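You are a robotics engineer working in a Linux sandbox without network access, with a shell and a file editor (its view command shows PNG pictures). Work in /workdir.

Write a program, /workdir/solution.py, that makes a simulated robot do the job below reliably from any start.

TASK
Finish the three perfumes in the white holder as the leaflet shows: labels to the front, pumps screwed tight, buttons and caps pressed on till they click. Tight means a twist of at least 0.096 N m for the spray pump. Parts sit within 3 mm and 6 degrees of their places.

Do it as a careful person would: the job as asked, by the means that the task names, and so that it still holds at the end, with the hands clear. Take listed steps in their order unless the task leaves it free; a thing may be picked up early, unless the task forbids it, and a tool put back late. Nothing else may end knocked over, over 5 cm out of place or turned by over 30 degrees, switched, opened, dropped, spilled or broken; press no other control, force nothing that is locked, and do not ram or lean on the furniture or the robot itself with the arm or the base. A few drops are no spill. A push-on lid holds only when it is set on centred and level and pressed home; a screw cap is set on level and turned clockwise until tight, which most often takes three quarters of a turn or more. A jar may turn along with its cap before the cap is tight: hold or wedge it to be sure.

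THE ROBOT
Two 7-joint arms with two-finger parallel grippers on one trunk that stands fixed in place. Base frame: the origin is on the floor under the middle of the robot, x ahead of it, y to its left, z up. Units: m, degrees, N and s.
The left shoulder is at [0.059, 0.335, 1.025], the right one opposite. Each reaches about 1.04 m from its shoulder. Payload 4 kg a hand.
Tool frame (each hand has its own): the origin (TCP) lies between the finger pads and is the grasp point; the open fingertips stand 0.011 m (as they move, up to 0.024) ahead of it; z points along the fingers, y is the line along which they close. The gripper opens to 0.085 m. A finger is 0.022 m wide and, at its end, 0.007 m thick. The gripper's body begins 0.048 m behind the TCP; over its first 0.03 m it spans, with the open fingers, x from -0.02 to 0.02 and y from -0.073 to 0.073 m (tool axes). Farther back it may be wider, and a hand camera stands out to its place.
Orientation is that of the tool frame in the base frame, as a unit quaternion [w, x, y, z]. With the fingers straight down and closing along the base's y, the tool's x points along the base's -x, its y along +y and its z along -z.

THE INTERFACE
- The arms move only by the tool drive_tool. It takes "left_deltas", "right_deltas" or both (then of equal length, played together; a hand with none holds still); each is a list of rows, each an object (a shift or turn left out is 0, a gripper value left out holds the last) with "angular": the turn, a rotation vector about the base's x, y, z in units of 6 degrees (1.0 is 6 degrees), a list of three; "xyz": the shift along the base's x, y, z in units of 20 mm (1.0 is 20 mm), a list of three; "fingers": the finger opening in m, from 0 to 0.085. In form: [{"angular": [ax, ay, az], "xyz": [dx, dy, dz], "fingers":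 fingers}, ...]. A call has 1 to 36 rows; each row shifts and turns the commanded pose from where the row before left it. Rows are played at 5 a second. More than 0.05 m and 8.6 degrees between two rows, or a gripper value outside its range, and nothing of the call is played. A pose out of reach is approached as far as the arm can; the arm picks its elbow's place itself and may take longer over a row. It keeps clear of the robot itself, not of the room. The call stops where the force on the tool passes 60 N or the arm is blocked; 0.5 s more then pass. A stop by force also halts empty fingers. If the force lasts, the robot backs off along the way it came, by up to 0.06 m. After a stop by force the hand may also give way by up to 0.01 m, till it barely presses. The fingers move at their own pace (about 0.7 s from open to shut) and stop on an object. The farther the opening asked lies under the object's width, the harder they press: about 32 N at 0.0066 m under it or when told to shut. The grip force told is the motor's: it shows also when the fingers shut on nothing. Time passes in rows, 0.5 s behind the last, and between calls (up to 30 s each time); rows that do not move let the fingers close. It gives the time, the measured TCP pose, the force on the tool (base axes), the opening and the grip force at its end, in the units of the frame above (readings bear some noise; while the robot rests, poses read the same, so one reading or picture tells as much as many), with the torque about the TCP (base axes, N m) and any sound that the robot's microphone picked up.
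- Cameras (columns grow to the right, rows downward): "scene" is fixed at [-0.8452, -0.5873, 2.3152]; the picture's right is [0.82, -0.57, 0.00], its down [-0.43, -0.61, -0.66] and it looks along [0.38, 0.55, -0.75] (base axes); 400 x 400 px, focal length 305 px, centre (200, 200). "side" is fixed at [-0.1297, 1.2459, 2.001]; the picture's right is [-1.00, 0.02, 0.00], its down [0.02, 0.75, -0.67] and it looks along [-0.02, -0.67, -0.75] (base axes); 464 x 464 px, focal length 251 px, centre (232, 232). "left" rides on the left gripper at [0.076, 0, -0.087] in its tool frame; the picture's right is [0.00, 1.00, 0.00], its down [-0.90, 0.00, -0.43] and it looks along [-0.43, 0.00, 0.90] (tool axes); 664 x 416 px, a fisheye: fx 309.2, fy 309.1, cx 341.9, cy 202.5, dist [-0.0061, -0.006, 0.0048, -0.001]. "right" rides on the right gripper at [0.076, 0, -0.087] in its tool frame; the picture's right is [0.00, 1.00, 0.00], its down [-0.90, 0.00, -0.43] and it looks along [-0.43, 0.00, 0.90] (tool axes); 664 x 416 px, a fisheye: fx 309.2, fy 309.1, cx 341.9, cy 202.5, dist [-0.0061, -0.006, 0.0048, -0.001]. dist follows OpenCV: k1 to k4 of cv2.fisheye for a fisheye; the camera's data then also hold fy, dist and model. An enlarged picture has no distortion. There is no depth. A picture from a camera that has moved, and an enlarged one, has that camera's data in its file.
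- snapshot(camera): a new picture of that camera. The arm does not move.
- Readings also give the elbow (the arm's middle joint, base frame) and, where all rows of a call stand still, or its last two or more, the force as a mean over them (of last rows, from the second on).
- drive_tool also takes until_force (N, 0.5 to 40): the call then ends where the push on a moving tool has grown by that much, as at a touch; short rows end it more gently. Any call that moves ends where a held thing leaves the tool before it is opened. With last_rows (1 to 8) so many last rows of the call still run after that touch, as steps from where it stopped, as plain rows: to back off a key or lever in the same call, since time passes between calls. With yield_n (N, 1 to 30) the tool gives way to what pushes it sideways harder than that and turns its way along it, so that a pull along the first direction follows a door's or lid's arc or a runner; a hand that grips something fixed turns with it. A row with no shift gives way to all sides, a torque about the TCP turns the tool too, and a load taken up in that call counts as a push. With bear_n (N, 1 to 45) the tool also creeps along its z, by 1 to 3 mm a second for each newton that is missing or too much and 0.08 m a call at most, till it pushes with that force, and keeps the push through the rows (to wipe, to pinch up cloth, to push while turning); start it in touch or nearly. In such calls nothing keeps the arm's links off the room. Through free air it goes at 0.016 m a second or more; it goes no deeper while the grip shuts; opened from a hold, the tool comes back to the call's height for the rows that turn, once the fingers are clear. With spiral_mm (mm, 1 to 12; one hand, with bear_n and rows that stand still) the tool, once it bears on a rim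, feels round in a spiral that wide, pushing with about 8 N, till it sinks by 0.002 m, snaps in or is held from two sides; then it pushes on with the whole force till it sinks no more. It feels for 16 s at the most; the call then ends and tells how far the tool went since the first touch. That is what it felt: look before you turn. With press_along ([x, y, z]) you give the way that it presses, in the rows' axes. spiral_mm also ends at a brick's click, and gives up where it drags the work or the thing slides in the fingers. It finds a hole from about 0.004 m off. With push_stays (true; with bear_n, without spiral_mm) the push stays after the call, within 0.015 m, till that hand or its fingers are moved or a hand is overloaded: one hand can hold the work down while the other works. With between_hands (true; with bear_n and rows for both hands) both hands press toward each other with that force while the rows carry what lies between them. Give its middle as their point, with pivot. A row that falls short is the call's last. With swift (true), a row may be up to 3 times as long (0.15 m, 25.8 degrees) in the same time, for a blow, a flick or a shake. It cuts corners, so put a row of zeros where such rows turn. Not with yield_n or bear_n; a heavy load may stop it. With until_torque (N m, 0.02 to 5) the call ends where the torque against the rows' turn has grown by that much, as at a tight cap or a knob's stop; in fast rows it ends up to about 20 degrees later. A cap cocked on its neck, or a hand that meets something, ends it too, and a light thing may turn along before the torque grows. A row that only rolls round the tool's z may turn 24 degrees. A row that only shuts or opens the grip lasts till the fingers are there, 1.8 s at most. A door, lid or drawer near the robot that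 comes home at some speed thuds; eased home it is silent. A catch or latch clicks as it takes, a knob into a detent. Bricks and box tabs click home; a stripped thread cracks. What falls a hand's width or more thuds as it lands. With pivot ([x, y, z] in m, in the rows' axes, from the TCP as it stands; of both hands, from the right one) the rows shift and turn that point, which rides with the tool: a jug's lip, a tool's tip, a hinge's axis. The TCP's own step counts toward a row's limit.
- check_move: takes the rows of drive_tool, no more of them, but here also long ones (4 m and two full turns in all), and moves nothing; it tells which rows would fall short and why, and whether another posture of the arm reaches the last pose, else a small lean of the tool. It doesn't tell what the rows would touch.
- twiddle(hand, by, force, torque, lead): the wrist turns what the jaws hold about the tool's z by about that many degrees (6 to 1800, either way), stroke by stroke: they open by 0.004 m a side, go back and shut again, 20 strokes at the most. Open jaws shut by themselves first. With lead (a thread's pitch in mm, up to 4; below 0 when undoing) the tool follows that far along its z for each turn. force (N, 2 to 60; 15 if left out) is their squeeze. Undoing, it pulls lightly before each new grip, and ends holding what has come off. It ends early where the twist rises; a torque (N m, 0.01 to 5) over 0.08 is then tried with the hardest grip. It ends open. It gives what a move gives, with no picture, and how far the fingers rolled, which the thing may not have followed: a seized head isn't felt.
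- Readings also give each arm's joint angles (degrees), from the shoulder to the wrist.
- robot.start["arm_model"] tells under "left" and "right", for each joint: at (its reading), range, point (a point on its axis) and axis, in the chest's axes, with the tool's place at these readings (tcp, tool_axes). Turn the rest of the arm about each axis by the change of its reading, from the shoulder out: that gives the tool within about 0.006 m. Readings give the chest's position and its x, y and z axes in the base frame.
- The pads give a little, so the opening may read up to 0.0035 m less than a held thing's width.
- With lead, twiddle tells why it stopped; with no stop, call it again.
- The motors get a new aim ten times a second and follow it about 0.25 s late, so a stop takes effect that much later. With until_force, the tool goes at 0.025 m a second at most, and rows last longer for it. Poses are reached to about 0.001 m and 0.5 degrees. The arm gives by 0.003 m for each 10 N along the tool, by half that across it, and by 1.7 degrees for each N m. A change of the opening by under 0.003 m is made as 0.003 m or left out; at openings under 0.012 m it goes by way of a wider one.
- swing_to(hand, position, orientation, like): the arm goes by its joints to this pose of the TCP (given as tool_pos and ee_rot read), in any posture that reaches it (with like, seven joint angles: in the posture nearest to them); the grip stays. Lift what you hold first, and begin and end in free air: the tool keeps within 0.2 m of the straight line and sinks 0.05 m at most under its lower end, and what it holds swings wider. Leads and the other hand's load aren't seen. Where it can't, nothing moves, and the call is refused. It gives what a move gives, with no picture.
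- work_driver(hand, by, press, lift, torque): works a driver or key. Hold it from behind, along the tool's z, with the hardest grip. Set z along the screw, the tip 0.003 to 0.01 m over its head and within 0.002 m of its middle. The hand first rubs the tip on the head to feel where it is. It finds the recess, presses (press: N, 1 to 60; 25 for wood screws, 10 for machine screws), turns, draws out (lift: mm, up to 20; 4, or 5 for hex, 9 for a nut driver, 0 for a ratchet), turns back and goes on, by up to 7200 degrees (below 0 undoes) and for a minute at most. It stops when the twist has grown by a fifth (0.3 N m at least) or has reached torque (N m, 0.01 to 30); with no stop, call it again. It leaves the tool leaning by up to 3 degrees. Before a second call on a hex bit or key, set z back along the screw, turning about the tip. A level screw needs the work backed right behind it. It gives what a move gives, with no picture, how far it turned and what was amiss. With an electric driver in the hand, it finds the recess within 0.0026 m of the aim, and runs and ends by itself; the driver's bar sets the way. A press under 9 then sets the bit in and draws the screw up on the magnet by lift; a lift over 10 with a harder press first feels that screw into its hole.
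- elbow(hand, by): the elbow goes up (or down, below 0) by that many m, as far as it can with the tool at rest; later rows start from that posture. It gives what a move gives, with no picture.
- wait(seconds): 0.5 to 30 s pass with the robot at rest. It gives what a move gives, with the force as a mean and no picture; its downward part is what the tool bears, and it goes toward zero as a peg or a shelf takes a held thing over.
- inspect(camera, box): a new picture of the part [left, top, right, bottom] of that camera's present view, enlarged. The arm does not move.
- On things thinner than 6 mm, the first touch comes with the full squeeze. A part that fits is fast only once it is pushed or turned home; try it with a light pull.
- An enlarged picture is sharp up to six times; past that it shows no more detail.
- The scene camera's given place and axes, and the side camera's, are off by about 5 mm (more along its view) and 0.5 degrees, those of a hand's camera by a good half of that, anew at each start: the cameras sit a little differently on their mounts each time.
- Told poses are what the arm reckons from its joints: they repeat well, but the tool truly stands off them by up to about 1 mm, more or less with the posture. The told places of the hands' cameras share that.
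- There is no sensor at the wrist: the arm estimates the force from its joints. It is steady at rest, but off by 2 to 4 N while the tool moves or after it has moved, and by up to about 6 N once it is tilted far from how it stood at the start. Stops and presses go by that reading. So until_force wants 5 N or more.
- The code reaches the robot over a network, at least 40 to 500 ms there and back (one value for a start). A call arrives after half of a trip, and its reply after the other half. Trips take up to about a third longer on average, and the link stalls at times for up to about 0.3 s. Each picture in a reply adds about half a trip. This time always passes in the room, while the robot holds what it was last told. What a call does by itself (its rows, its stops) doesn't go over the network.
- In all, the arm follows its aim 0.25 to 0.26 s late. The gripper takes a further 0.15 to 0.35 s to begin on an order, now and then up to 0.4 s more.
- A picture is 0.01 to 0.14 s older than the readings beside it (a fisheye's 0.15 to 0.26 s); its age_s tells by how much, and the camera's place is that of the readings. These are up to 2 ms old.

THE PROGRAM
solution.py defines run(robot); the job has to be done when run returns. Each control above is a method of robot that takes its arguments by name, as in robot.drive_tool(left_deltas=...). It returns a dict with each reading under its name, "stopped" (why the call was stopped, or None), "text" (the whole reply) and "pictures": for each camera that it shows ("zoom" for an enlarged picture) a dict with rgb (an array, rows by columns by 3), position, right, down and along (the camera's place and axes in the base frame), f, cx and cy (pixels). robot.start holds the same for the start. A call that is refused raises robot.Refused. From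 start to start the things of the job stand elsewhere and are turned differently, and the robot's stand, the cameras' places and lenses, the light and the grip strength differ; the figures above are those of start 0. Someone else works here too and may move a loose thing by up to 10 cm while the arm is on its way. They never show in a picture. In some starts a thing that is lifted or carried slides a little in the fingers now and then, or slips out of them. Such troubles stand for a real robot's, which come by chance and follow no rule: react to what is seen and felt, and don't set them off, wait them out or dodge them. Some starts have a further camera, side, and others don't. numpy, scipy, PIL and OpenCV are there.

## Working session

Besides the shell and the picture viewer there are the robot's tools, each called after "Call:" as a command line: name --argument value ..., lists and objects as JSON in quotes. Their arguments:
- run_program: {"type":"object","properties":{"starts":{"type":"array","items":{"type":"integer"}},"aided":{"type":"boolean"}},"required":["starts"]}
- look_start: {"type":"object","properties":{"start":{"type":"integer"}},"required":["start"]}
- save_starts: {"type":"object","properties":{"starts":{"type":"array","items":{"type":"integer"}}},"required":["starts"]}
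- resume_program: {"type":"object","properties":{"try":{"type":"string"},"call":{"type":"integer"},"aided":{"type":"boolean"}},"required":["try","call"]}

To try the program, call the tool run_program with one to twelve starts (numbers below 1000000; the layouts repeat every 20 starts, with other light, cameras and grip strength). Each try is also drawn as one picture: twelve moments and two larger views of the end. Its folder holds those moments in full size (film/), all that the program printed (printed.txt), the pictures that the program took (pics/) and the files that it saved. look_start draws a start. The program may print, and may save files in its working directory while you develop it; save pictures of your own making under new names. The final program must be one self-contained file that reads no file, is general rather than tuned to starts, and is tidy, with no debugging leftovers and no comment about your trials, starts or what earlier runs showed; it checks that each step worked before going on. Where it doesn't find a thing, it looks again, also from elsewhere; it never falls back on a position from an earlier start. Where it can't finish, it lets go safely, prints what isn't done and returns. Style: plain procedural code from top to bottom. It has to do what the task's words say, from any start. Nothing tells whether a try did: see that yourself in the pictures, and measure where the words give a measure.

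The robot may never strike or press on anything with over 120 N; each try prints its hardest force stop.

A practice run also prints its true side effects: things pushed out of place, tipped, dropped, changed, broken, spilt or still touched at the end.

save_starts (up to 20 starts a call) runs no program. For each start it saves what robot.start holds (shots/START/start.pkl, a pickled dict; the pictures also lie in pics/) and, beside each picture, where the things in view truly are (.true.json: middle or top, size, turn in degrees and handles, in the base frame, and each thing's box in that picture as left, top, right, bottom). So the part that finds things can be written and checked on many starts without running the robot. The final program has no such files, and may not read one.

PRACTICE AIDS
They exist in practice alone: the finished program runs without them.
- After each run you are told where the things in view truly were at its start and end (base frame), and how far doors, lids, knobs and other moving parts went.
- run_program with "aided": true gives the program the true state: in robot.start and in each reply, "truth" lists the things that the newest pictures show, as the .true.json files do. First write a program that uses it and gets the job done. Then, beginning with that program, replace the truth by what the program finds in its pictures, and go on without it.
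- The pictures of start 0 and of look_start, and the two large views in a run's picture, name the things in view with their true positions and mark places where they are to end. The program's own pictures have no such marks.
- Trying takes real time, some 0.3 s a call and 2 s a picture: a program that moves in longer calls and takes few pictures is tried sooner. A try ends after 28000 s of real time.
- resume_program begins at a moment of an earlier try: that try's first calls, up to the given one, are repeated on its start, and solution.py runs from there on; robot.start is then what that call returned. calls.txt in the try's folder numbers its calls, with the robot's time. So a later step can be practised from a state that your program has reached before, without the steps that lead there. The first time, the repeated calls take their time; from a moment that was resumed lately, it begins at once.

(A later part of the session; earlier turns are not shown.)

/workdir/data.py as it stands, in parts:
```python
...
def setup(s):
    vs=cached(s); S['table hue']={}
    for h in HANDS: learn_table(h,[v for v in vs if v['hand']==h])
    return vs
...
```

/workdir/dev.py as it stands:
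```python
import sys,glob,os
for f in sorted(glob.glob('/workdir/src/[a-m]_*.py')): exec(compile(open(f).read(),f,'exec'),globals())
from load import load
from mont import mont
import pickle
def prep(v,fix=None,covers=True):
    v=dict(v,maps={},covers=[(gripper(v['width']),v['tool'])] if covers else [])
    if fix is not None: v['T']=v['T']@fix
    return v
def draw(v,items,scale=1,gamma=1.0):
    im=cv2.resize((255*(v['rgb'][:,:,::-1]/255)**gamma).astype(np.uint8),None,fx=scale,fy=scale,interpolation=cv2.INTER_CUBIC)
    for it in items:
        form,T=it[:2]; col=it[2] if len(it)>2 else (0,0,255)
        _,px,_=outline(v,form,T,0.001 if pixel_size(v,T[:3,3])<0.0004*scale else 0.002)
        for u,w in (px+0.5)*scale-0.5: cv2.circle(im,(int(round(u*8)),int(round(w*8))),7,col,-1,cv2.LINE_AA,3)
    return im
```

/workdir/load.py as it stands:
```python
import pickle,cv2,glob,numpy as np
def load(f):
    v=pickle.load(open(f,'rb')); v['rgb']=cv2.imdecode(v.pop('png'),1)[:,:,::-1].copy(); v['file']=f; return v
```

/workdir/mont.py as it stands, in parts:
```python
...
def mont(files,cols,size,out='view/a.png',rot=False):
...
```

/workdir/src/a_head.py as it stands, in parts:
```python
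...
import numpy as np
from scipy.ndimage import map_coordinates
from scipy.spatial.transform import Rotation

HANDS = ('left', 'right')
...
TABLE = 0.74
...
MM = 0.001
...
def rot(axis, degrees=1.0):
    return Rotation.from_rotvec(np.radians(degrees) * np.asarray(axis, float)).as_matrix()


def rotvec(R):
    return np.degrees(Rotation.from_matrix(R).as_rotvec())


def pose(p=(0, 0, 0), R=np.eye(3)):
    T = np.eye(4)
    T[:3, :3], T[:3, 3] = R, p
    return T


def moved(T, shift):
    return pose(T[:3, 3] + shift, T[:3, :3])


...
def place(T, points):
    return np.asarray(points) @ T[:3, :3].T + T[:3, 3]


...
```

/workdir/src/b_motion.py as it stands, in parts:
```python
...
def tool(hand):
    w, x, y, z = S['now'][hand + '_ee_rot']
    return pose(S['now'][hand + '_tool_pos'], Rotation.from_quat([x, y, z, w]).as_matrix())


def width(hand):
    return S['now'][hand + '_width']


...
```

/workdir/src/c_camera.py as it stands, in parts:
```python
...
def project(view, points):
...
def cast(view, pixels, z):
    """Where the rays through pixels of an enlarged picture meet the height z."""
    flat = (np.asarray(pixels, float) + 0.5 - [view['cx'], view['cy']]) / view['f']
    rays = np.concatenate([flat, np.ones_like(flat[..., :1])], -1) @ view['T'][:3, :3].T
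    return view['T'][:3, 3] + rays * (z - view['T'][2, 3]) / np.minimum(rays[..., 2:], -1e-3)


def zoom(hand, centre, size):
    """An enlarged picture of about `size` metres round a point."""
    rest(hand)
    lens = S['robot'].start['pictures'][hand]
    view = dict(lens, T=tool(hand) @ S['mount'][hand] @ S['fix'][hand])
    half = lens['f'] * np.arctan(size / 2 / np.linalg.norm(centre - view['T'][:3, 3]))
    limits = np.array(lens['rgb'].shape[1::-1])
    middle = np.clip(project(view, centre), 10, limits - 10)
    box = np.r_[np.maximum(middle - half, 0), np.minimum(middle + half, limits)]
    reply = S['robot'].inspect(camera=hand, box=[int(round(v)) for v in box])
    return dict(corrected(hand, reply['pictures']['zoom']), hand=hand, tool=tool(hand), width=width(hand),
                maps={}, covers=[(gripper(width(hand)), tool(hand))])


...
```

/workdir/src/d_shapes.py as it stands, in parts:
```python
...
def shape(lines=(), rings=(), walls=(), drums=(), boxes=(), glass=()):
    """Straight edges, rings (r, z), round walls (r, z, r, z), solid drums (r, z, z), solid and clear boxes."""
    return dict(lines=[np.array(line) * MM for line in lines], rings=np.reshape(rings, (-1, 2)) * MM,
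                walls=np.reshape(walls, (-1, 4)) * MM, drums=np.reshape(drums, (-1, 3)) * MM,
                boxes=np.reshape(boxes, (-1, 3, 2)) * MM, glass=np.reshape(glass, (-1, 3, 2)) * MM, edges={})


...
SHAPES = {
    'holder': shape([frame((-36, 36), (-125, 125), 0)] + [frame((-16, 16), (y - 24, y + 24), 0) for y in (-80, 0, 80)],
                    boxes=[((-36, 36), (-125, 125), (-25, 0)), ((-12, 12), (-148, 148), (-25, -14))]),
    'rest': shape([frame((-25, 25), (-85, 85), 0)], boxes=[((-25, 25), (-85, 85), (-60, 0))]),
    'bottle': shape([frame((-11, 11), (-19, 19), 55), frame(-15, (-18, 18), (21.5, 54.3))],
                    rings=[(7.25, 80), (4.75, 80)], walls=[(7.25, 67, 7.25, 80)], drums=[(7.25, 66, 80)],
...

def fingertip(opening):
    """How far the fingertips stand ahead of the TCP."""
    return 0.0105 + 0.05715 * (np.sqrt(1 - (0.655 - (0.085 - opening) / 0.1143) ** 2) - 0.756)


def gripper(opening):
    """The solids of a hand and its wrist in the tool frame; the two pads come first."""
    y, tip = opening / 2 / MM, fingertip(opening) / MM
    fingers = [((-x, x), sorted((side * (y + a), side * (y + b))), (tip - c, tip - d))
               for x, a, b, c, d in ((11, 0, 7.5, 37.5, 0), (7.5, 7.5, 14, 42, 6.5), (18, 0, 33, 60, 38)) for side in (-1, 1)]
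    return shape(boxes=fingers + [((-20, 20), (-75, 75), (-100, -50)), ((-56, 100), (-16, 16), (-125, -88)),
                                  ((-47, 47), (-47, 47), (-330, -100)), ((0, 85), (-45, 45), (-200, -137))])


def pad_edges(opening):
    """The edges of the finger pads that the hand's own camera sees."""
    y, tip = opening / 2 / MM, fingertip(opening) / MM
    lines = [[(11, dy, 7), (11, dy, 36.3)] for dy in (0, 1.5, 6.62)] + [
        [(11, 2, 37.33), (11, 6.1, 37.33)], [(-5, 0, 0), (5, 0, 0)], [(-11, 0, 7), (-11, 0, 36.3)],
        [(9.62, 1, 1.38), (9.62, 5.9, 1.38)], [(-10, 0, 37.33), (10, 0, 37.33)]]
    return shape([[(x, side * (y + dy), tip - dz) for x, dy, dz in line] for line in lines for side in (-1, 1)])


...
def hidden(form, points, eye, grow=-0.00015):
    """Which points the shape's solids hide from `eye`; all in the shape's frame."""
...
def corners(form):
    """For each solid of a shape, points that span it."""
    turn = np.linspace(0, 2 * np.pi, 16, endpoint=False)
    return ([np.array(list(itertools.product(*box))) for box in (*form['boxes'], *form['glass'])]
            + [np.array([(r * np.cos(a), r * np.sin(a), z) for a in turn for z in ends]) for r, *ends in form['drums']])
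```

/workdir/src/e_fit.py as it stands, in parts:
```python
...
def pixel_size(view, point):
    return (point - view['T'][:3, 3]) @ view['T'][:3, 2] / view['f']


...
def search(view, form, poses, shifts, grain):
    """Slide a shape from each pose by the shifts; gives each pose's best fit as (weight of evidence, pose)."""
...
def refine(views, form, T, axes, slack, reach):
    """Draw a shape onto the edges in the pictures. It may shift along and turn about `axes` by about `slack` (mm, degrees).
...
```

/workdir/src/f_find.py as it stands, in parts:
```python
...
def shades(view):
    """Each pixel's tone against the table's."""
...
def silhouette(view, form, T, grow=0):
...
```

View /workdir/view/a.png

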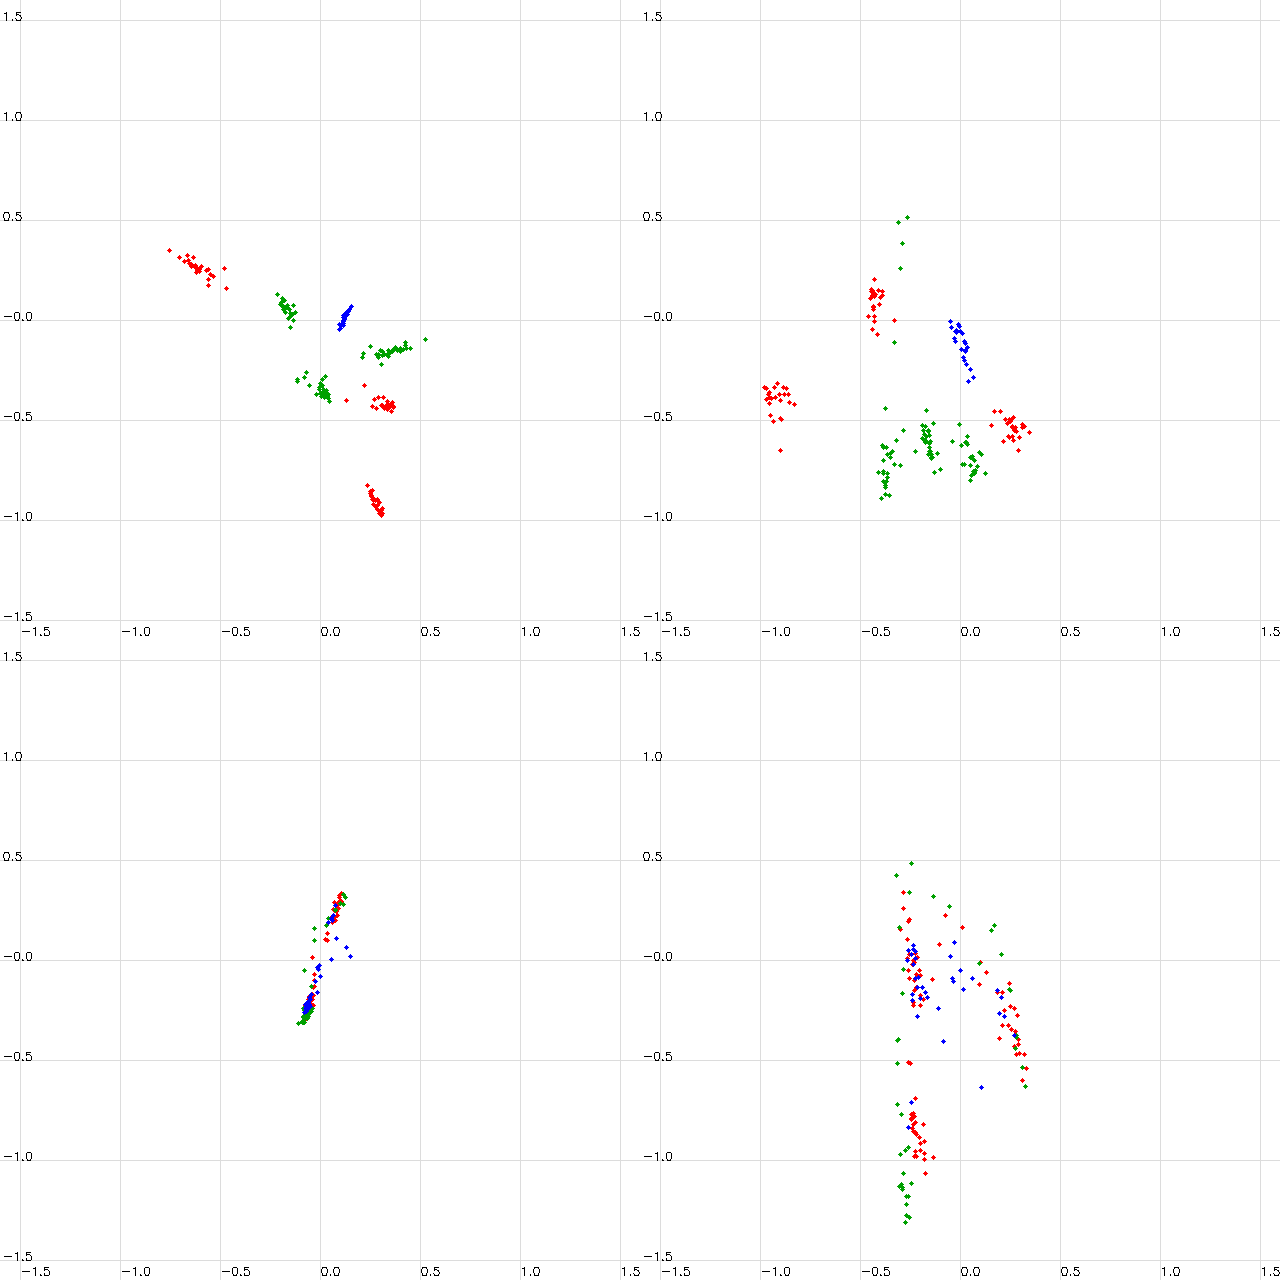

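```bash
cd /workdir && python3 - <<'EOF'
p='src/d_shapes.py'; s=open(p).read()
a=s.index('def gripper(opening):'); b=s.index('def pad_edges(')
s=s[:a]+'''def jaws(opening):
    """The boxes of the fingers and their links in the tool frame; the two pads come first."""
    y, tip = opening / 2 / MM, fingertip(opening) / MM
    return [((-x, x), sorted((side * (y + a), side * (y + b))), (tip - c, tip - d))
            for x, a, b, c, d in ((11, 0, 7.5, 37.5, 0), (7.5, 7.5, 14, 42, 6.5), (18, 0, 33, 60, 38)) for side in (-1, 1)]


def gripper(opening):
    """The fingers, the hand's body, its camera and the wrist."""
    return shape(boxes=jaws(opening) + [((-20, 20), (-75, 75), (-100, -50)), ((-56, 100), (-16, 16), (-125, -85)),
                                        ((-47, 47), (-47, 47), (-330, -100)), ((0, 85), (-45, 45), (-200, -137))])


'''+s[b:]
open(p,'w').write(s)
p='src/c_camera.py'; s=open(p).read()
s=s.replace("covers=[(gripper(width(hand)), tool(hand))]","covers=[(shape(boxes=jaws(width(hand))), tool(hand))]")
open(p,'w').write(s)
p='dev.py'; s=open(p).read()
s=s.replace("(gripper(v['width']),v['tool'])","(shape(boxes=jaws(v['width'])),v['tool'])")
open(p,'w').write(s)
EOF
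python3 t2.py
cat > t3.py <<'EOF'
from data import *
FIT=pickle.load(open('/tmp/fit.pkl','rb'))
ims=[]
for s in (2,4,5,8):
    vs=setup(s)
    for kind,T in FIT[s]:
        if kind=='rest': continue
        form=SHAPES[kind]; c=np.vstack(corners(form)).mean(0); c=place(T,c)
        v=min(vs,key=lambda v:np.linalg.norm(project(v,c)-332))
        im=draw(v,[(form,T)],3); u,w=(project(v,c)*3).astype(int); r=150 if kind!='button' else 75
        im=cv2.copyMakeBorder(im,200,200,200,200,0); ims.append(im[w+200-r:w+200+r,u+200-r:u+200+r])
mont(ims,8,240)
EOF
python3 t3.py
```

```text
bottle d mean [-0.56  0.12 -0.03] sd [0.98 0.7  0.13] clear [0.37 0.41 0.57 0.68] ev [0.03 0.06 0.14 0.22]
collar d mean [-0.5  -0.11  0.09] sd [1.02 0.9  0.23] clear [0.42 0.49 0.58 0.72] ev [0.04 0.1  0.17 0.27]
button d mean [-0.41  0.24  0.01] sd [0.69 0.82 0.06] clear [0.24 0.26 0.49 0.65] ev [-0.01 -0.01  0.04  0.1 ]
cap d mean [-0.37  0.26 -0.04] sd [0.79 0.56 0.25] clear [0.08 0.34 0.51 0.68] ev [-0.14  0.02  0.14  0.29]
pump d mean [0.12 0.04 0.02] sd [0.38 0.36 0.29] clear [0.33 0.34 0.43 0.57] ev [0.02 0.03 0.11 0.21]
rest d mean [-0.24 -0.03  0.08] sd [1.1  0.8  0.33] clear [0.49 0.54 0.6  0.68] ev [0.12 0.14 0.23 0.32]
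```

View /workdir/view/a.png

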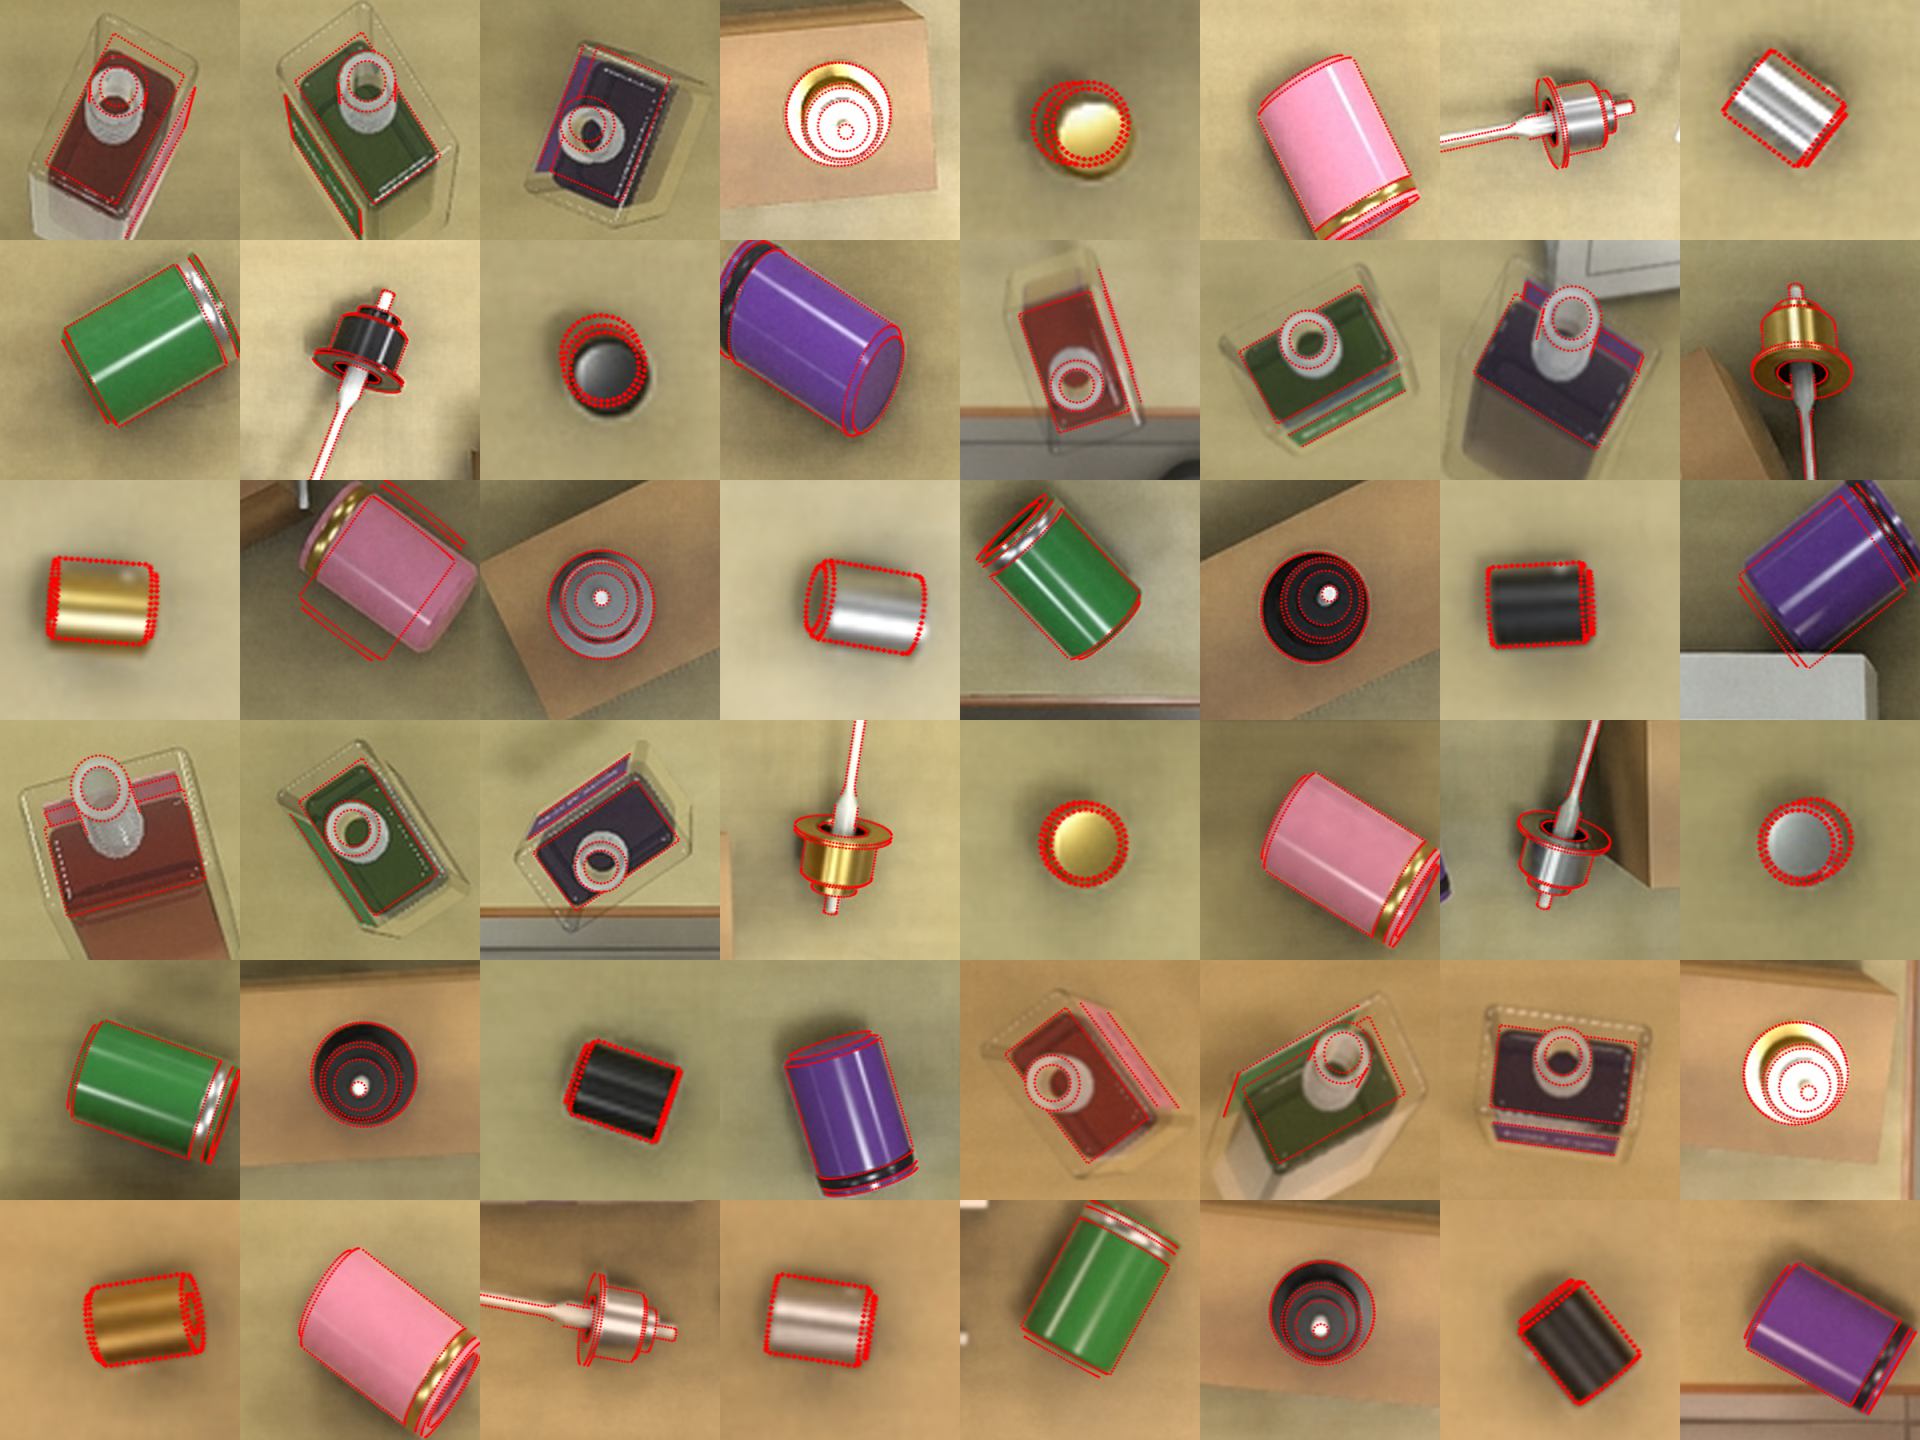

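```bash
cd /workdir && cat >> src/f_find.py <<'EOF'


def foreign(view):
    """The pixels that do not look like the table."""
    light, red, yellow = np.moveaxis(shades(view), -1, 0)
    return np.hypot(red / 0.07, (yellow + 0.08 * np.minimum(light, 0)) / 0.13) > 1
EOF
cat > t4.py <<'EOF'
from data import *
ims=[]
for s in (4,5,8):
    vs=setup(s)
    for v in vs[1:5]:
        im=v['rgb'][:,:,::-1].copy(); m=foreign(v); im[~m]=(im[~m]*0.3+np.array([150,100,0])*0.7); ims.append(im)
mont(ims,4,490)
EOF
python3 t4.py
```

```text
(no output)
```

View /workdir/view/a.png

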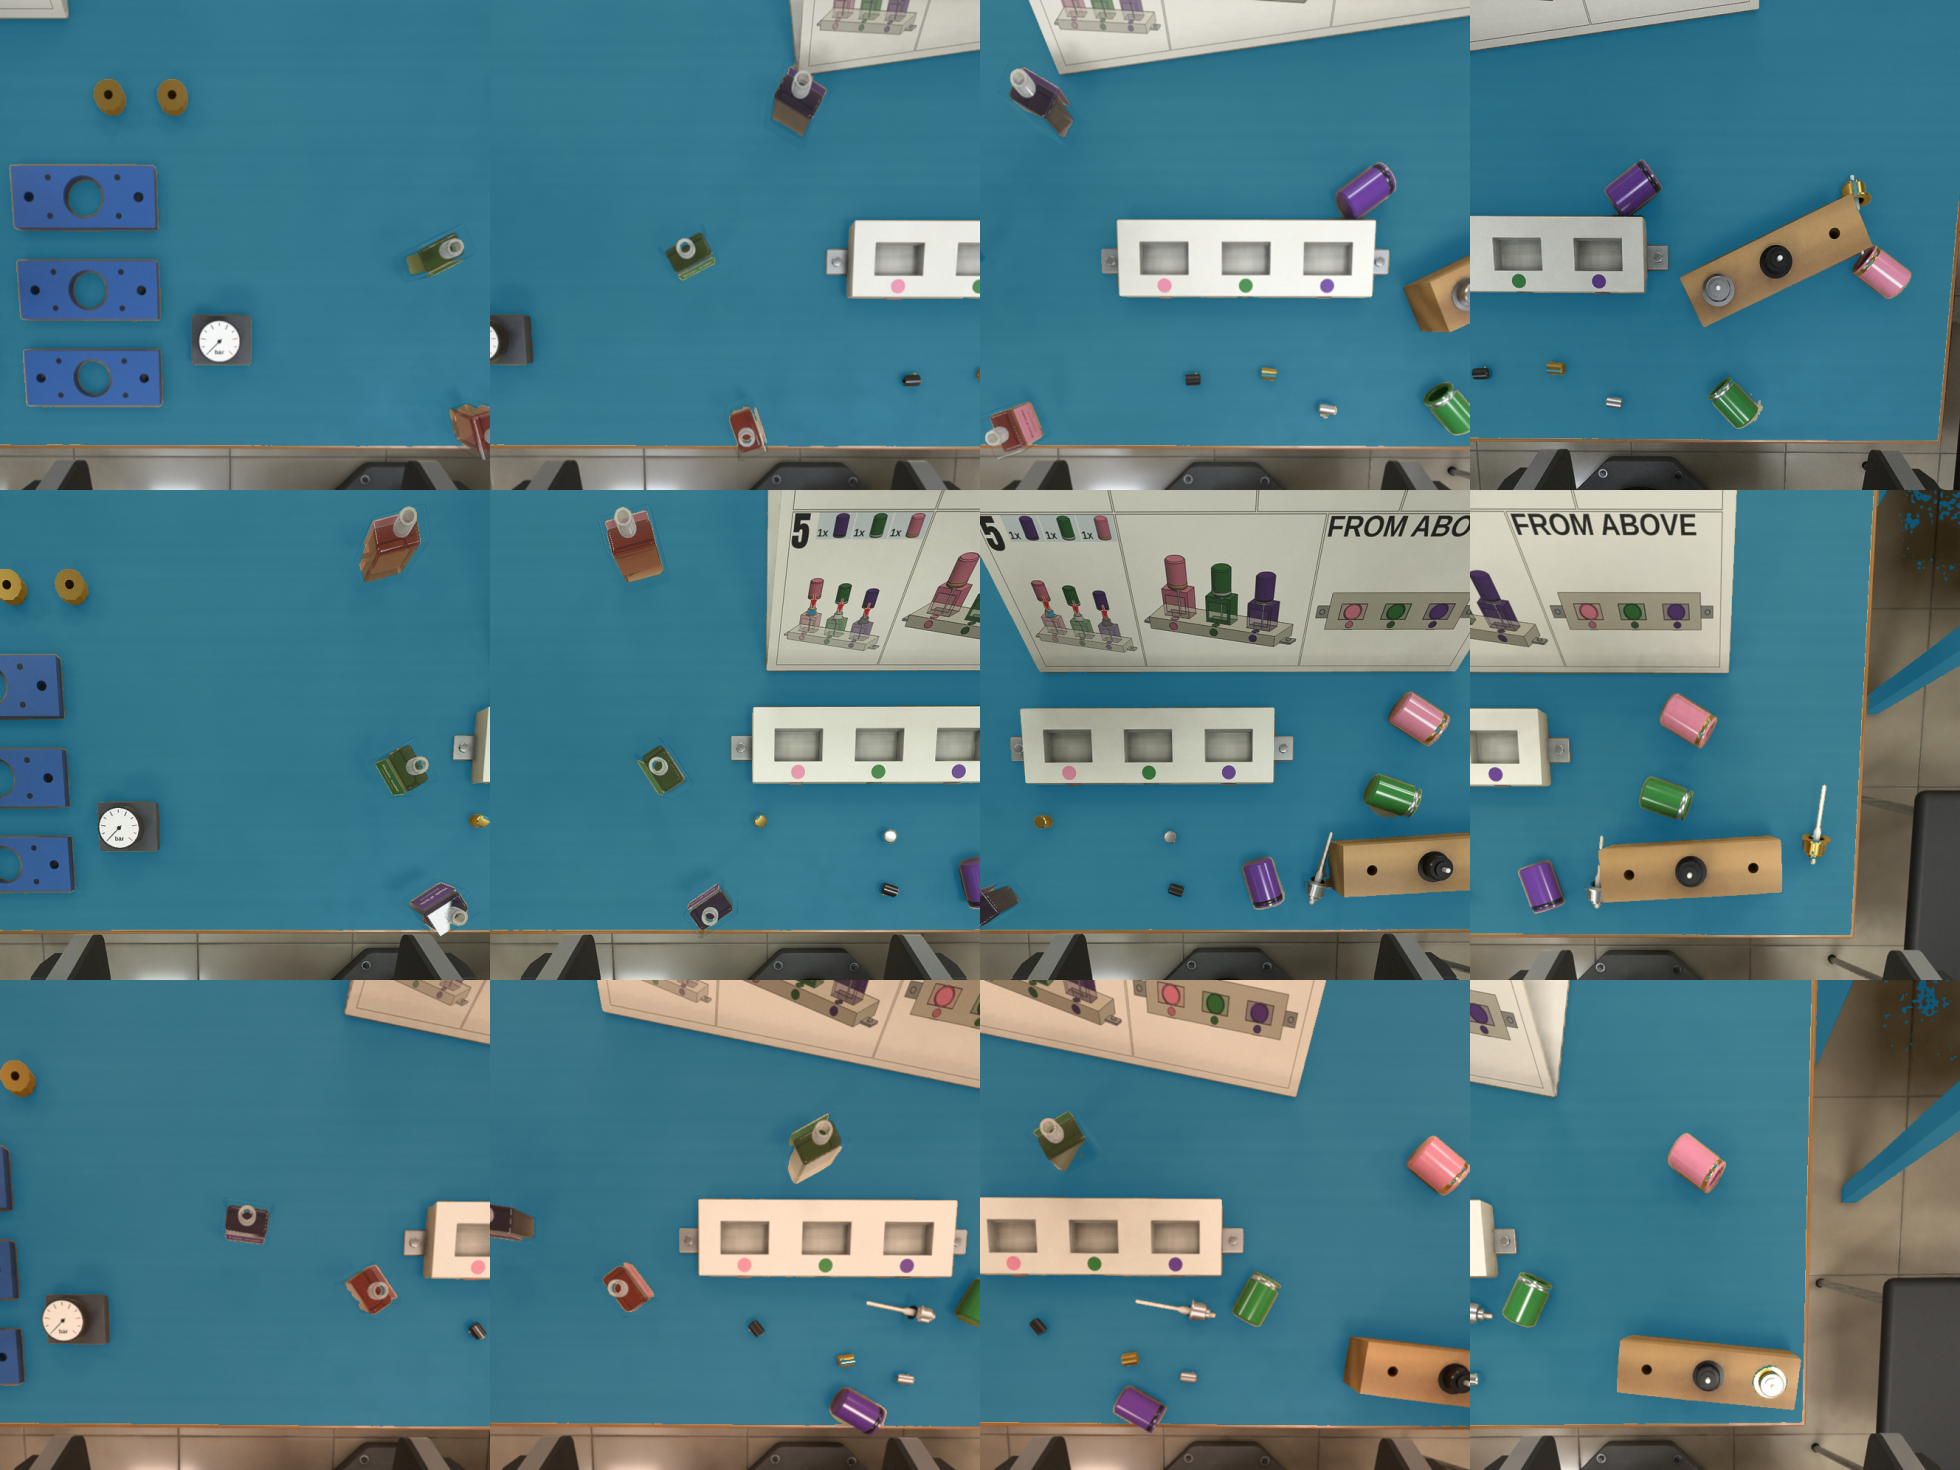

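```bash
cd /workdir && python3 - <<'EOF'
p='src/d_shapes.py'; s=open(p).read()
a=s.index('def fingertip(opening):')
s=s[:a]+'''# The middle of each thing as seen from above, its radius there, and the solid that shows its colour.
MARKS = {'holder': ((-25.7, 0, 0), 7, shape(boxes=[((-30, -21), (-4.5, 4.5), (-0.1, 0))])),
         'rest': ((0, 0, 0), 60, shape(boxes=[((-23, 23), (-83, 83), (-0.1, 0))])),
         'cap': ((0, 0, 25), 19, shape(drums=[(14, 9, 44)])),
         'bottle': ((0, 0, 48), 17, shape(boxes=[((-10, 10), (-18, 18), (50, 55))])),
         'pump': ((0, 0, 8), 12, shape(drums=[(10, 1, 15)])),
         'button': ((0, 0, 8), 7.5, shape(drums=[(5.7, 1, 15)]))}


'''+s[a:]
open(p,'w').write(s)
p='src/a_head.py'; s=open(p).read()
s=s.replace('''S = {}
''','''S = {}

# The leaflet: the steps in their order, and for each perfume the place of its pocket along the holder.
STEPS = ('bottle', 'pump', 'button', 'cap')
POCKETS = {'pink': 0.08, 'green': 0.0, 'purple': -0.08}

# Tones against the table's (log brightness, red over green, green over blue). The pink perfume takes the
# gold pump and button, the green one the silver and the purple one the black.
METALS = {'pink': (-0.3, 0.08, 0.28), 'green': (-0.05, -0.06, -0.23), 'purple': (-1.0, -0.06, -0.25)}
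PAINTS = {'holder': {'white': (-0.4, -0.5, 0.18)}, 'rest': {'wooden': (-0.12, 0.12, 0.0)},
          'cap': {'pink': (0.1, 0.33, -0.43), 'green': (-0.53, -0.62, 0.27), 'purple': (-0.39, 0.28, -0.93)},
          'bottle': {'pink': (-0.6, 0.35, -0.15), 'green': (-0.68, -0.19, 0.06), 'purple': (-0.73, 0.0, -0.36)},
          'pump': METALS, 'button': METALS}
HOLDER, REST = ('white', 'holder'), ('wooden', 'rest')
''')
s=s.replace("from scipy.ndimage import map_coordinates\n","from scipy.ndimage import map_coordinates\nfrom scipy.optimize import linear_sum_assignment\n")
open(p,'w').write(s)
EOF
cat >> src/f_find.py <<'EOF'


def painted(view, tone):
    """The pixels that are close to a tone."""
    if tone not in view['maps']:
        distance = np.linalg.norm((shades(view) - np.float32(tone)) * np.float32([0.3, 1.3, 1]), axis=-1)
        view['maps'][tone] = foreign(view) & (distance < 0.12 + 0.25 * np.hypot(*tone[1:]))
    return view['maps'][tone]


def upright(T):
    return T[2, 2] > 0.9


def form_of(kind, T):
    """The shape that a thing shows: a standing pump has its tube hidden."""
    return SHAPES['collar' if kind == 'pump' and upright(T) else kind]


def middle(kind, T):
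    return place(T, np.array(MARKS[kind][0]) * MM)


def attitudes(kind):
    """The ways in which a thing can rest on a surface at height 0, the likeliest first."""
    lying, flipped = rot(Y, -90), rot(Y, 180)
    turns = {'bottle': [np.eye(3), lying, rot(Y, 90), lying @ rot(Z, 90), lying @ rot(Z, -90)], 'pump': [rot(Y, -104.5)],
             'cap': [lying, np.eye(3), flipped], 'button': [lying, np.eye(3), flipped]}.get(kind, [np.eye(3)])
    points = np.vstack(corners(SHAPES[kind]))
    return [pose(-(R @ MARKS[kind][0] * MM) * [1, 1, 0] - (points @ R[2]).min() * Z, R) for R in turns]


def spun(T, point, degrees):
    """A pose turned about the vertical through a point."""
    return pose(point, rot(Z, degrees)) @ pose(-np.asarray(point)) @ T


def flat_grid(radius, step):
    side = np.arange(-round(radius / step), round(radius / step) + 1) * step
    return np.array([(x, y, 0) for x in side for y in side if np.hypot(x, y) <= radius + step / 2])


def in_view(view, point, border=15):
    pixel, ahead = project(view, point), (point - view['T'][:3, 3]) @ view['T'][:3, 2]
    return ahead > 0.03 and (pixel > border).all() and (pixel < np.array(view['rgb'].shape[1::-1]) - border).all()


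def among(view, things):
    """The same picture, knowing that these things may hide others in it."""
    covers = [(dict(form_of(kind, T), boxes=form_of(kind, T)['boxes'][:1]), T) for (_, kind), T in things.items()
              if in_view(view, T[:3, 3], -250)]
    return dict(view, covers=view['covers'] + covers)


def unexplained(view, things):
    mask = foreign(view)
    for (_, kind), T in things.items():
        mask = mask & ~silhouette(view, form_of(kind, T), T, round(0.002 / pixel_size(view, T[:3, 3])))
    return mask


def spots(mask, radius):
    """The middles of the patches of about this radius (pixels) in a mask."""
    shrink = max(1, int(radius / 5))
    small = cv2.resize(mask.astype(np.float32), None, fx=1 / shrink, fy=1 / shrink, interpolation=cv2.INTER_AREA)
    inner, outer = (cv2.GaussianBlur(small, (0, 0), radius / shrink * k, borderType=cv2.BORDER_CONSTANT) for k in (0.7, 1.4))
    peak = inner - outer
    v, u = np.nonzero((peak > 0.13) & (peak >= cv2.dilate(peak, np.ones((9, 9)))))
    return (np.column_stack([u, v]) + 0.5) * shrink - 0.5


def fit_near(view, kind, T, radius, turn):
    """The best fit of a thing that rests as in T, within a distance of it and an angle about the vertical."""
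    form, size = form_of(kind, T), MARKS[kind][1] * MM
    span = np.ptp(np.vstack(corners(form)), axis=0).max()
    turn = 0 if abs(T[2, 2]) > 0.9 and len(form['lines']) == 0 else turn
    step, grain = np.clip(0.5 / span, 5, 20), max(0.0008, size / 25, span / 130)
    for radius, turn, step in ((radius, turn, step), (2 * grain, min(turn, 0.7 * step), step / 4)):
        poses = [spun(T, middle(kind, T), a) for a in np.arange(-(turn // step), turn // step + 1) * step]
        evidence, T = search(view, form, poses, flat_grid(radius, grain), grain)[0]
    return evidence, T


def sharpen(views, kind, T, reach=0.0015):
    return refine(views, form_of(kind, T), T, pose(middle(kind, T)), (3, 3, 0.3, 0, 0, 5), reach)


def shares(views, kind, T):
    """For each of a kind's colours, how much of a thing's surface shows it."""
    masks = [(view, silhouette(view, MARKS[kind][2], T)) for view in views]
    total = max(1, sum(mask.sum() for _, mask in masks))
    return {colour: sum(painted(view, tone)[mask].sum() for view, mask in masks) / total for colour, tone in PAINTS[kind].items()}


def candidates(views, kind, colours, things):
    """Places where the pictures show a thing of this kind, as (evidence, pose, clearness), the best first."""
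    starts = []
    for view in views:
        mask = unexplained(view, things)
        if PAINTS[kind] is METALS:
            masks = [mask & (abs(shades(view)[..., 1] - 0.25 * shades(view)[..., 2]) < 0.12)]
        else:
            masks = [mask & painted(view, PAINTS[kind][colour]) for colour in colours]
        radius = MARKS[kind][1] * MM
        for pixel in np.vstack([spots(mask, radius / pixel_size(view, cast(view, (view['cx'], view['cy']), TABLE + 0.02))) for mask in masks]):
            poses = [moved(A, cast(view, pixel, TABLE + middle(kind, A)[2]) * [1, 1, 0] + TABLE * Z) for A in attitudes(kind)]
            if on_table(poses[0][:3, 3]) and in_view(view, middle(kind, poses[0])):
                starts.append((view, poses, 0.5 * radius, 180))
        if kind == 'pump' and REST in things:
            starts += [(view, [things[REST] @ pose(y * Y)], 0.004, 0) for y in (-0.058, 0, 0.058) if in_view(view, place(things[REST], y * Y))]
    found = []
    for view, poses, radius, turn in starts:
        if not any(np.linalg.norm(middle(kind, T) - middle(kind, poses[0])) < 0.006 and clear > 0.5 for _, T, clear in found):
            T = max((fit_near(view, kind, T, radius, turn) for T in poses), key=lambda fit: fit[0])[1]
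            T = sharpen([view], kind, T)[0]
            fits = [sharpen([other], kind, fit_near(other, kind, T, 0.003, 0)[1], 0.001) for other in views if in_view(other, middle(kind, T))]
            if fits:
                found.append((sum(fit[2] for fit in fits), T, np.mean([fit[1] for fit in fits])))
    found.sort(key=lambda fit: -fit[0])
    return [fit for n, fit in enumerate(found)
            if all(np.linalg.norm(middle(kind, fit[1]) - middle(kind, T)) > 1.4 * MARKS[kind][1] * MM for _, T, _ in found[:n])]


def on_table(p):
    return 0.485 < p[0] < 0.95
EOF
cat > t5.py <<'EOF'
from data import *
import time
np.set_printoptions(precision=2,suppress=True,linewidth=200)
FIT=pickle.load(open('/tmp/fit.pkl','rb'))
for s in [int(a) for a in sys.argv[1:]]:
    vs=setup(s); things={}
    for kind in PAINTS:
        t=time.time()
        views=[among(v,things) for v in vs]
        c=candidates(views,kind,list(PAINTS[kind]),things)
        out=[]
        n=len(PAINTS[kind])
        for i,(ev,T,cl) in enumerate(c[:n+2]):
            sh=shares([v for v in views if in_view(v,middle(kind,T))],kind,T)
            tr=[U for k,U in FIT[s] if k.replace('collar','pump')==kind]
            e=''
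            if tr:
                U=min(tr,key=lambda U:np.linalg.norm(middle(kind,U)-middle(kind,T)))
                ax=0 if kind in('bottle','rest') else 2
                e='%.0fmm %.0fdeg'%(1000*np.linalg.norm(middle(kind,U)-middle(kind,T)),np.degrees(np.arccos(np.clip(U[:3,ax]@T[:3,ax],-1,1))))
            else: e=str(np.round(T[:3,3],3).tolist())+' %.1f'%rotvec(T[:3,:3])[2]
            out.append('%s%.2f/%.2f %s %s'%('|| ' if i==n else '',ev,cl,np.array(list(sh.values())),e))
            if i<n: things[(i,kind) if kind not in('holder','rest') else (list(PAINTS[kind])[0],kind)]=T
        print(s,kind,'%.1fs'%(time.time()-t),len(c),' ; '.join(out))
EOF
python3 t5.py 2 4 5
```

```text
2 holder 3.4s 6 1.03/0.80 [0.66] [0.682, -0.069, 0.765] 0.1 ; || -0.42/0.05 [0.3] [0.776, 0.212, 0.765] -66.0 ; -0.48/0.04 [0.41] [0.709, -0.408, 0.765] 179.9
2 rest 0.5s 1 0.28/0.70 [0.92] 0mm 180deg
2 cap 1.5s 5 0.32/0.68 [0.88 0.   0.  ] 0mm 0deg ; 0.21/0.61 [0.   0.   0.92] 2mm 1deg ; 0.16/0.52 [0.   0.86 0.  ] 1mm 0deg ; || -0.01/0.30 [0.26 0.   0.  ] 129mm 94deg ; -0.13/0.24 [0.   0.09 0.  ] 345mm 156deg
2 bottle 12.2s 15 0.17/0.64 [0.6  0.   0.03] 2mm 2deg ; 0.15/0.60 [0.   0.   0.79] 3mm 0deg ; 0.13/0.69 [0.   0.61 0.  ] 0mm 0deg ; || 0.02/0.39 [0.   0.   0.87] 623mm 145deg ; 0.02/0.43 [0.   0.   0.98] 534mm 124deg
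2 pump 35.0s 57 0.23/0.51 [0.   0.66 0.1 ] 2mm 2deg ; 0.23/0.59 [0.   0.12 0.8 ] 0mm 0deg ; 0.07/0.55 [0.04 0.88 0.  ] 0mm 0deg ; || -0.00/0.29 [0.   0.98 0.02] 120mm 104deg ; -0.02/0.27 [0. 1. 0.] 453mm 92deg
2 button 34.6s 137 0.14/0.69 [0.   0.21 0.51] 2mm 0deg ; 0.07/0.62 [0.7  0.05 0.  ] 2mm 0deg ; 0.02/0.43 [0.   0.16 0.01] 495mm 90deg ; || 0.02/0.41 [0.   0.42 0.72] 687mm 90deg ; 0.02/0.36 [0.   0.24 0.66] 459mm 90deg
4 holder 2.6s 7 0.82/0.75 [0.64] [0.683, -0.022, 0.765] 0.1 ; || -0.22/0.18 [0.19] [0.531, -0.245, 0.765] 179.7 ; -0.33/0.06 [0.34] [0.518, -0.22, 0.765] 109.9
4 rest 0.7s 1 0.31/0.69 [0.8] 0mm 180deg
4 cap 1.8s 4 0.25/0.65 [0.9 0.  0. ] 7mm 92deg ; 0.24/0.52 [0.   0.72 0.  ] 2mm 0deg ; 0.17/0.57 [0.   0.   0.78] 2mm 1deg ; || -0.06/0.25 [0.18 0.   0.  ] 417mm 104deg
4 bottle 10.2s 14 0.16/0.56 [0.   0.57 0.  ] 0mm 179deg ; 0.14/0.53 [0.46 0.   0.  ] 1mm 1deg ; 0.13/0.55 [0.   0.   0.76] 1mm 1deg ; || 0.03/0.35 [0.   0.   0.23] 637mm 73deg ; 0.02/0.46 [0.   0.   0.99] 860mm 38deg
4 pump 20.6s 59 0.16/0.54 [0.43 0.07 0.04] 1mm 1deg ; 0.16/0.56 [0.   0.08 0.81] 0mm 0deg ; 0.10/0.65 [0.   1.   0.01] 0mm 0deg ; || -0.02/0.24 [0.   0.65 0.  ] 967mm 104deg ; -0.03/0.31 [0.   0.55 0.51] 250mm 104deg
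4 button 38.9s 130 0.05/0.51 [0.   0.12 0.76] 1mm 5deg ; 0.04/0.49 [0.63 0.   0.  ] 2mm 180deg ; 0.02/0.35 [0.   0.49 0.59] 410mm 86deg ; || 0.02/0.43 [0. 0. 0.] 642mm 33deg ; 0.01/0.36 [0.   0.48 0.  ] 6mm 0deg
5 holder 4.7s 16 1.11/0.84 [0.67] [0.685, 0.081, 0.765] -0.0 ; || -0.04/0.26 [0.4] [0.906, 0.088, 0.765] -0.2 ; -0.04/0.28 [0.38] [0.79, 0.016, 0.765] 179.8
5 rest 1.0s 1 0.23/0.64 [0.87] 0mm 180deg
5 cap 3.5s 9 0.26/0.65 [0.92 0.   0.  ] 0mm 0deg ; 0.17/0.54 [0.   0.   0.94] 1mm 0deg ; 0.15/0.50 [0.   0.77 0.  ] 2mm 0deg ; || -0.04/0.24 [0.2  0.16 0.  ] 224mm 90deg ; -0.06/0.22 [0.   0.   0.18] 198mm 149deg
5 bottle 28.3s 34 0.20/0.64 [0.   0.   0.58] 0mm 0deg ; 0.19/0.64 [0.   0.73 0.  ] 0mm 1deg ; 0.05/0.42 [0.   0.01 0.13] 499mm 90deg ; || 0.04/0.39 [0.   0.   0.15] 158mm 14deg ; 0.04/0.54 [0.   0.   0.87] 913mm 28deg
5 pump 69.6s 86 0.20/0.53 [0.55 0.09 0.  ] 1mm 0deg ; 0.13/0.51 [0.  0.1 0.8] 1mm 0deg ; 0.12/0.47 [0.   0.61 0.1 ] 0mm 0deg ; || -0.00/0.30 [0. 1. 0.] 319mm 8deg ; -0.00/0.30 [0.   0.95 0.07] 348mm 104deg
5 button 45.1s 154 0.08/0.65 [0.85 0.   0.  ] 1mm 0deg ; 0.06/0.58 [0.   0.74 0.  ] 0mm 0deg ; 0.06/0.59 [0.   0.2  0.75] 0mm 175deg ; || 0.03/0.43 [0.   0.74 0.  ] 281mm 90deg ; 0.03/0.45 [0.   0.02 0.02] 438mm 90deg
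```

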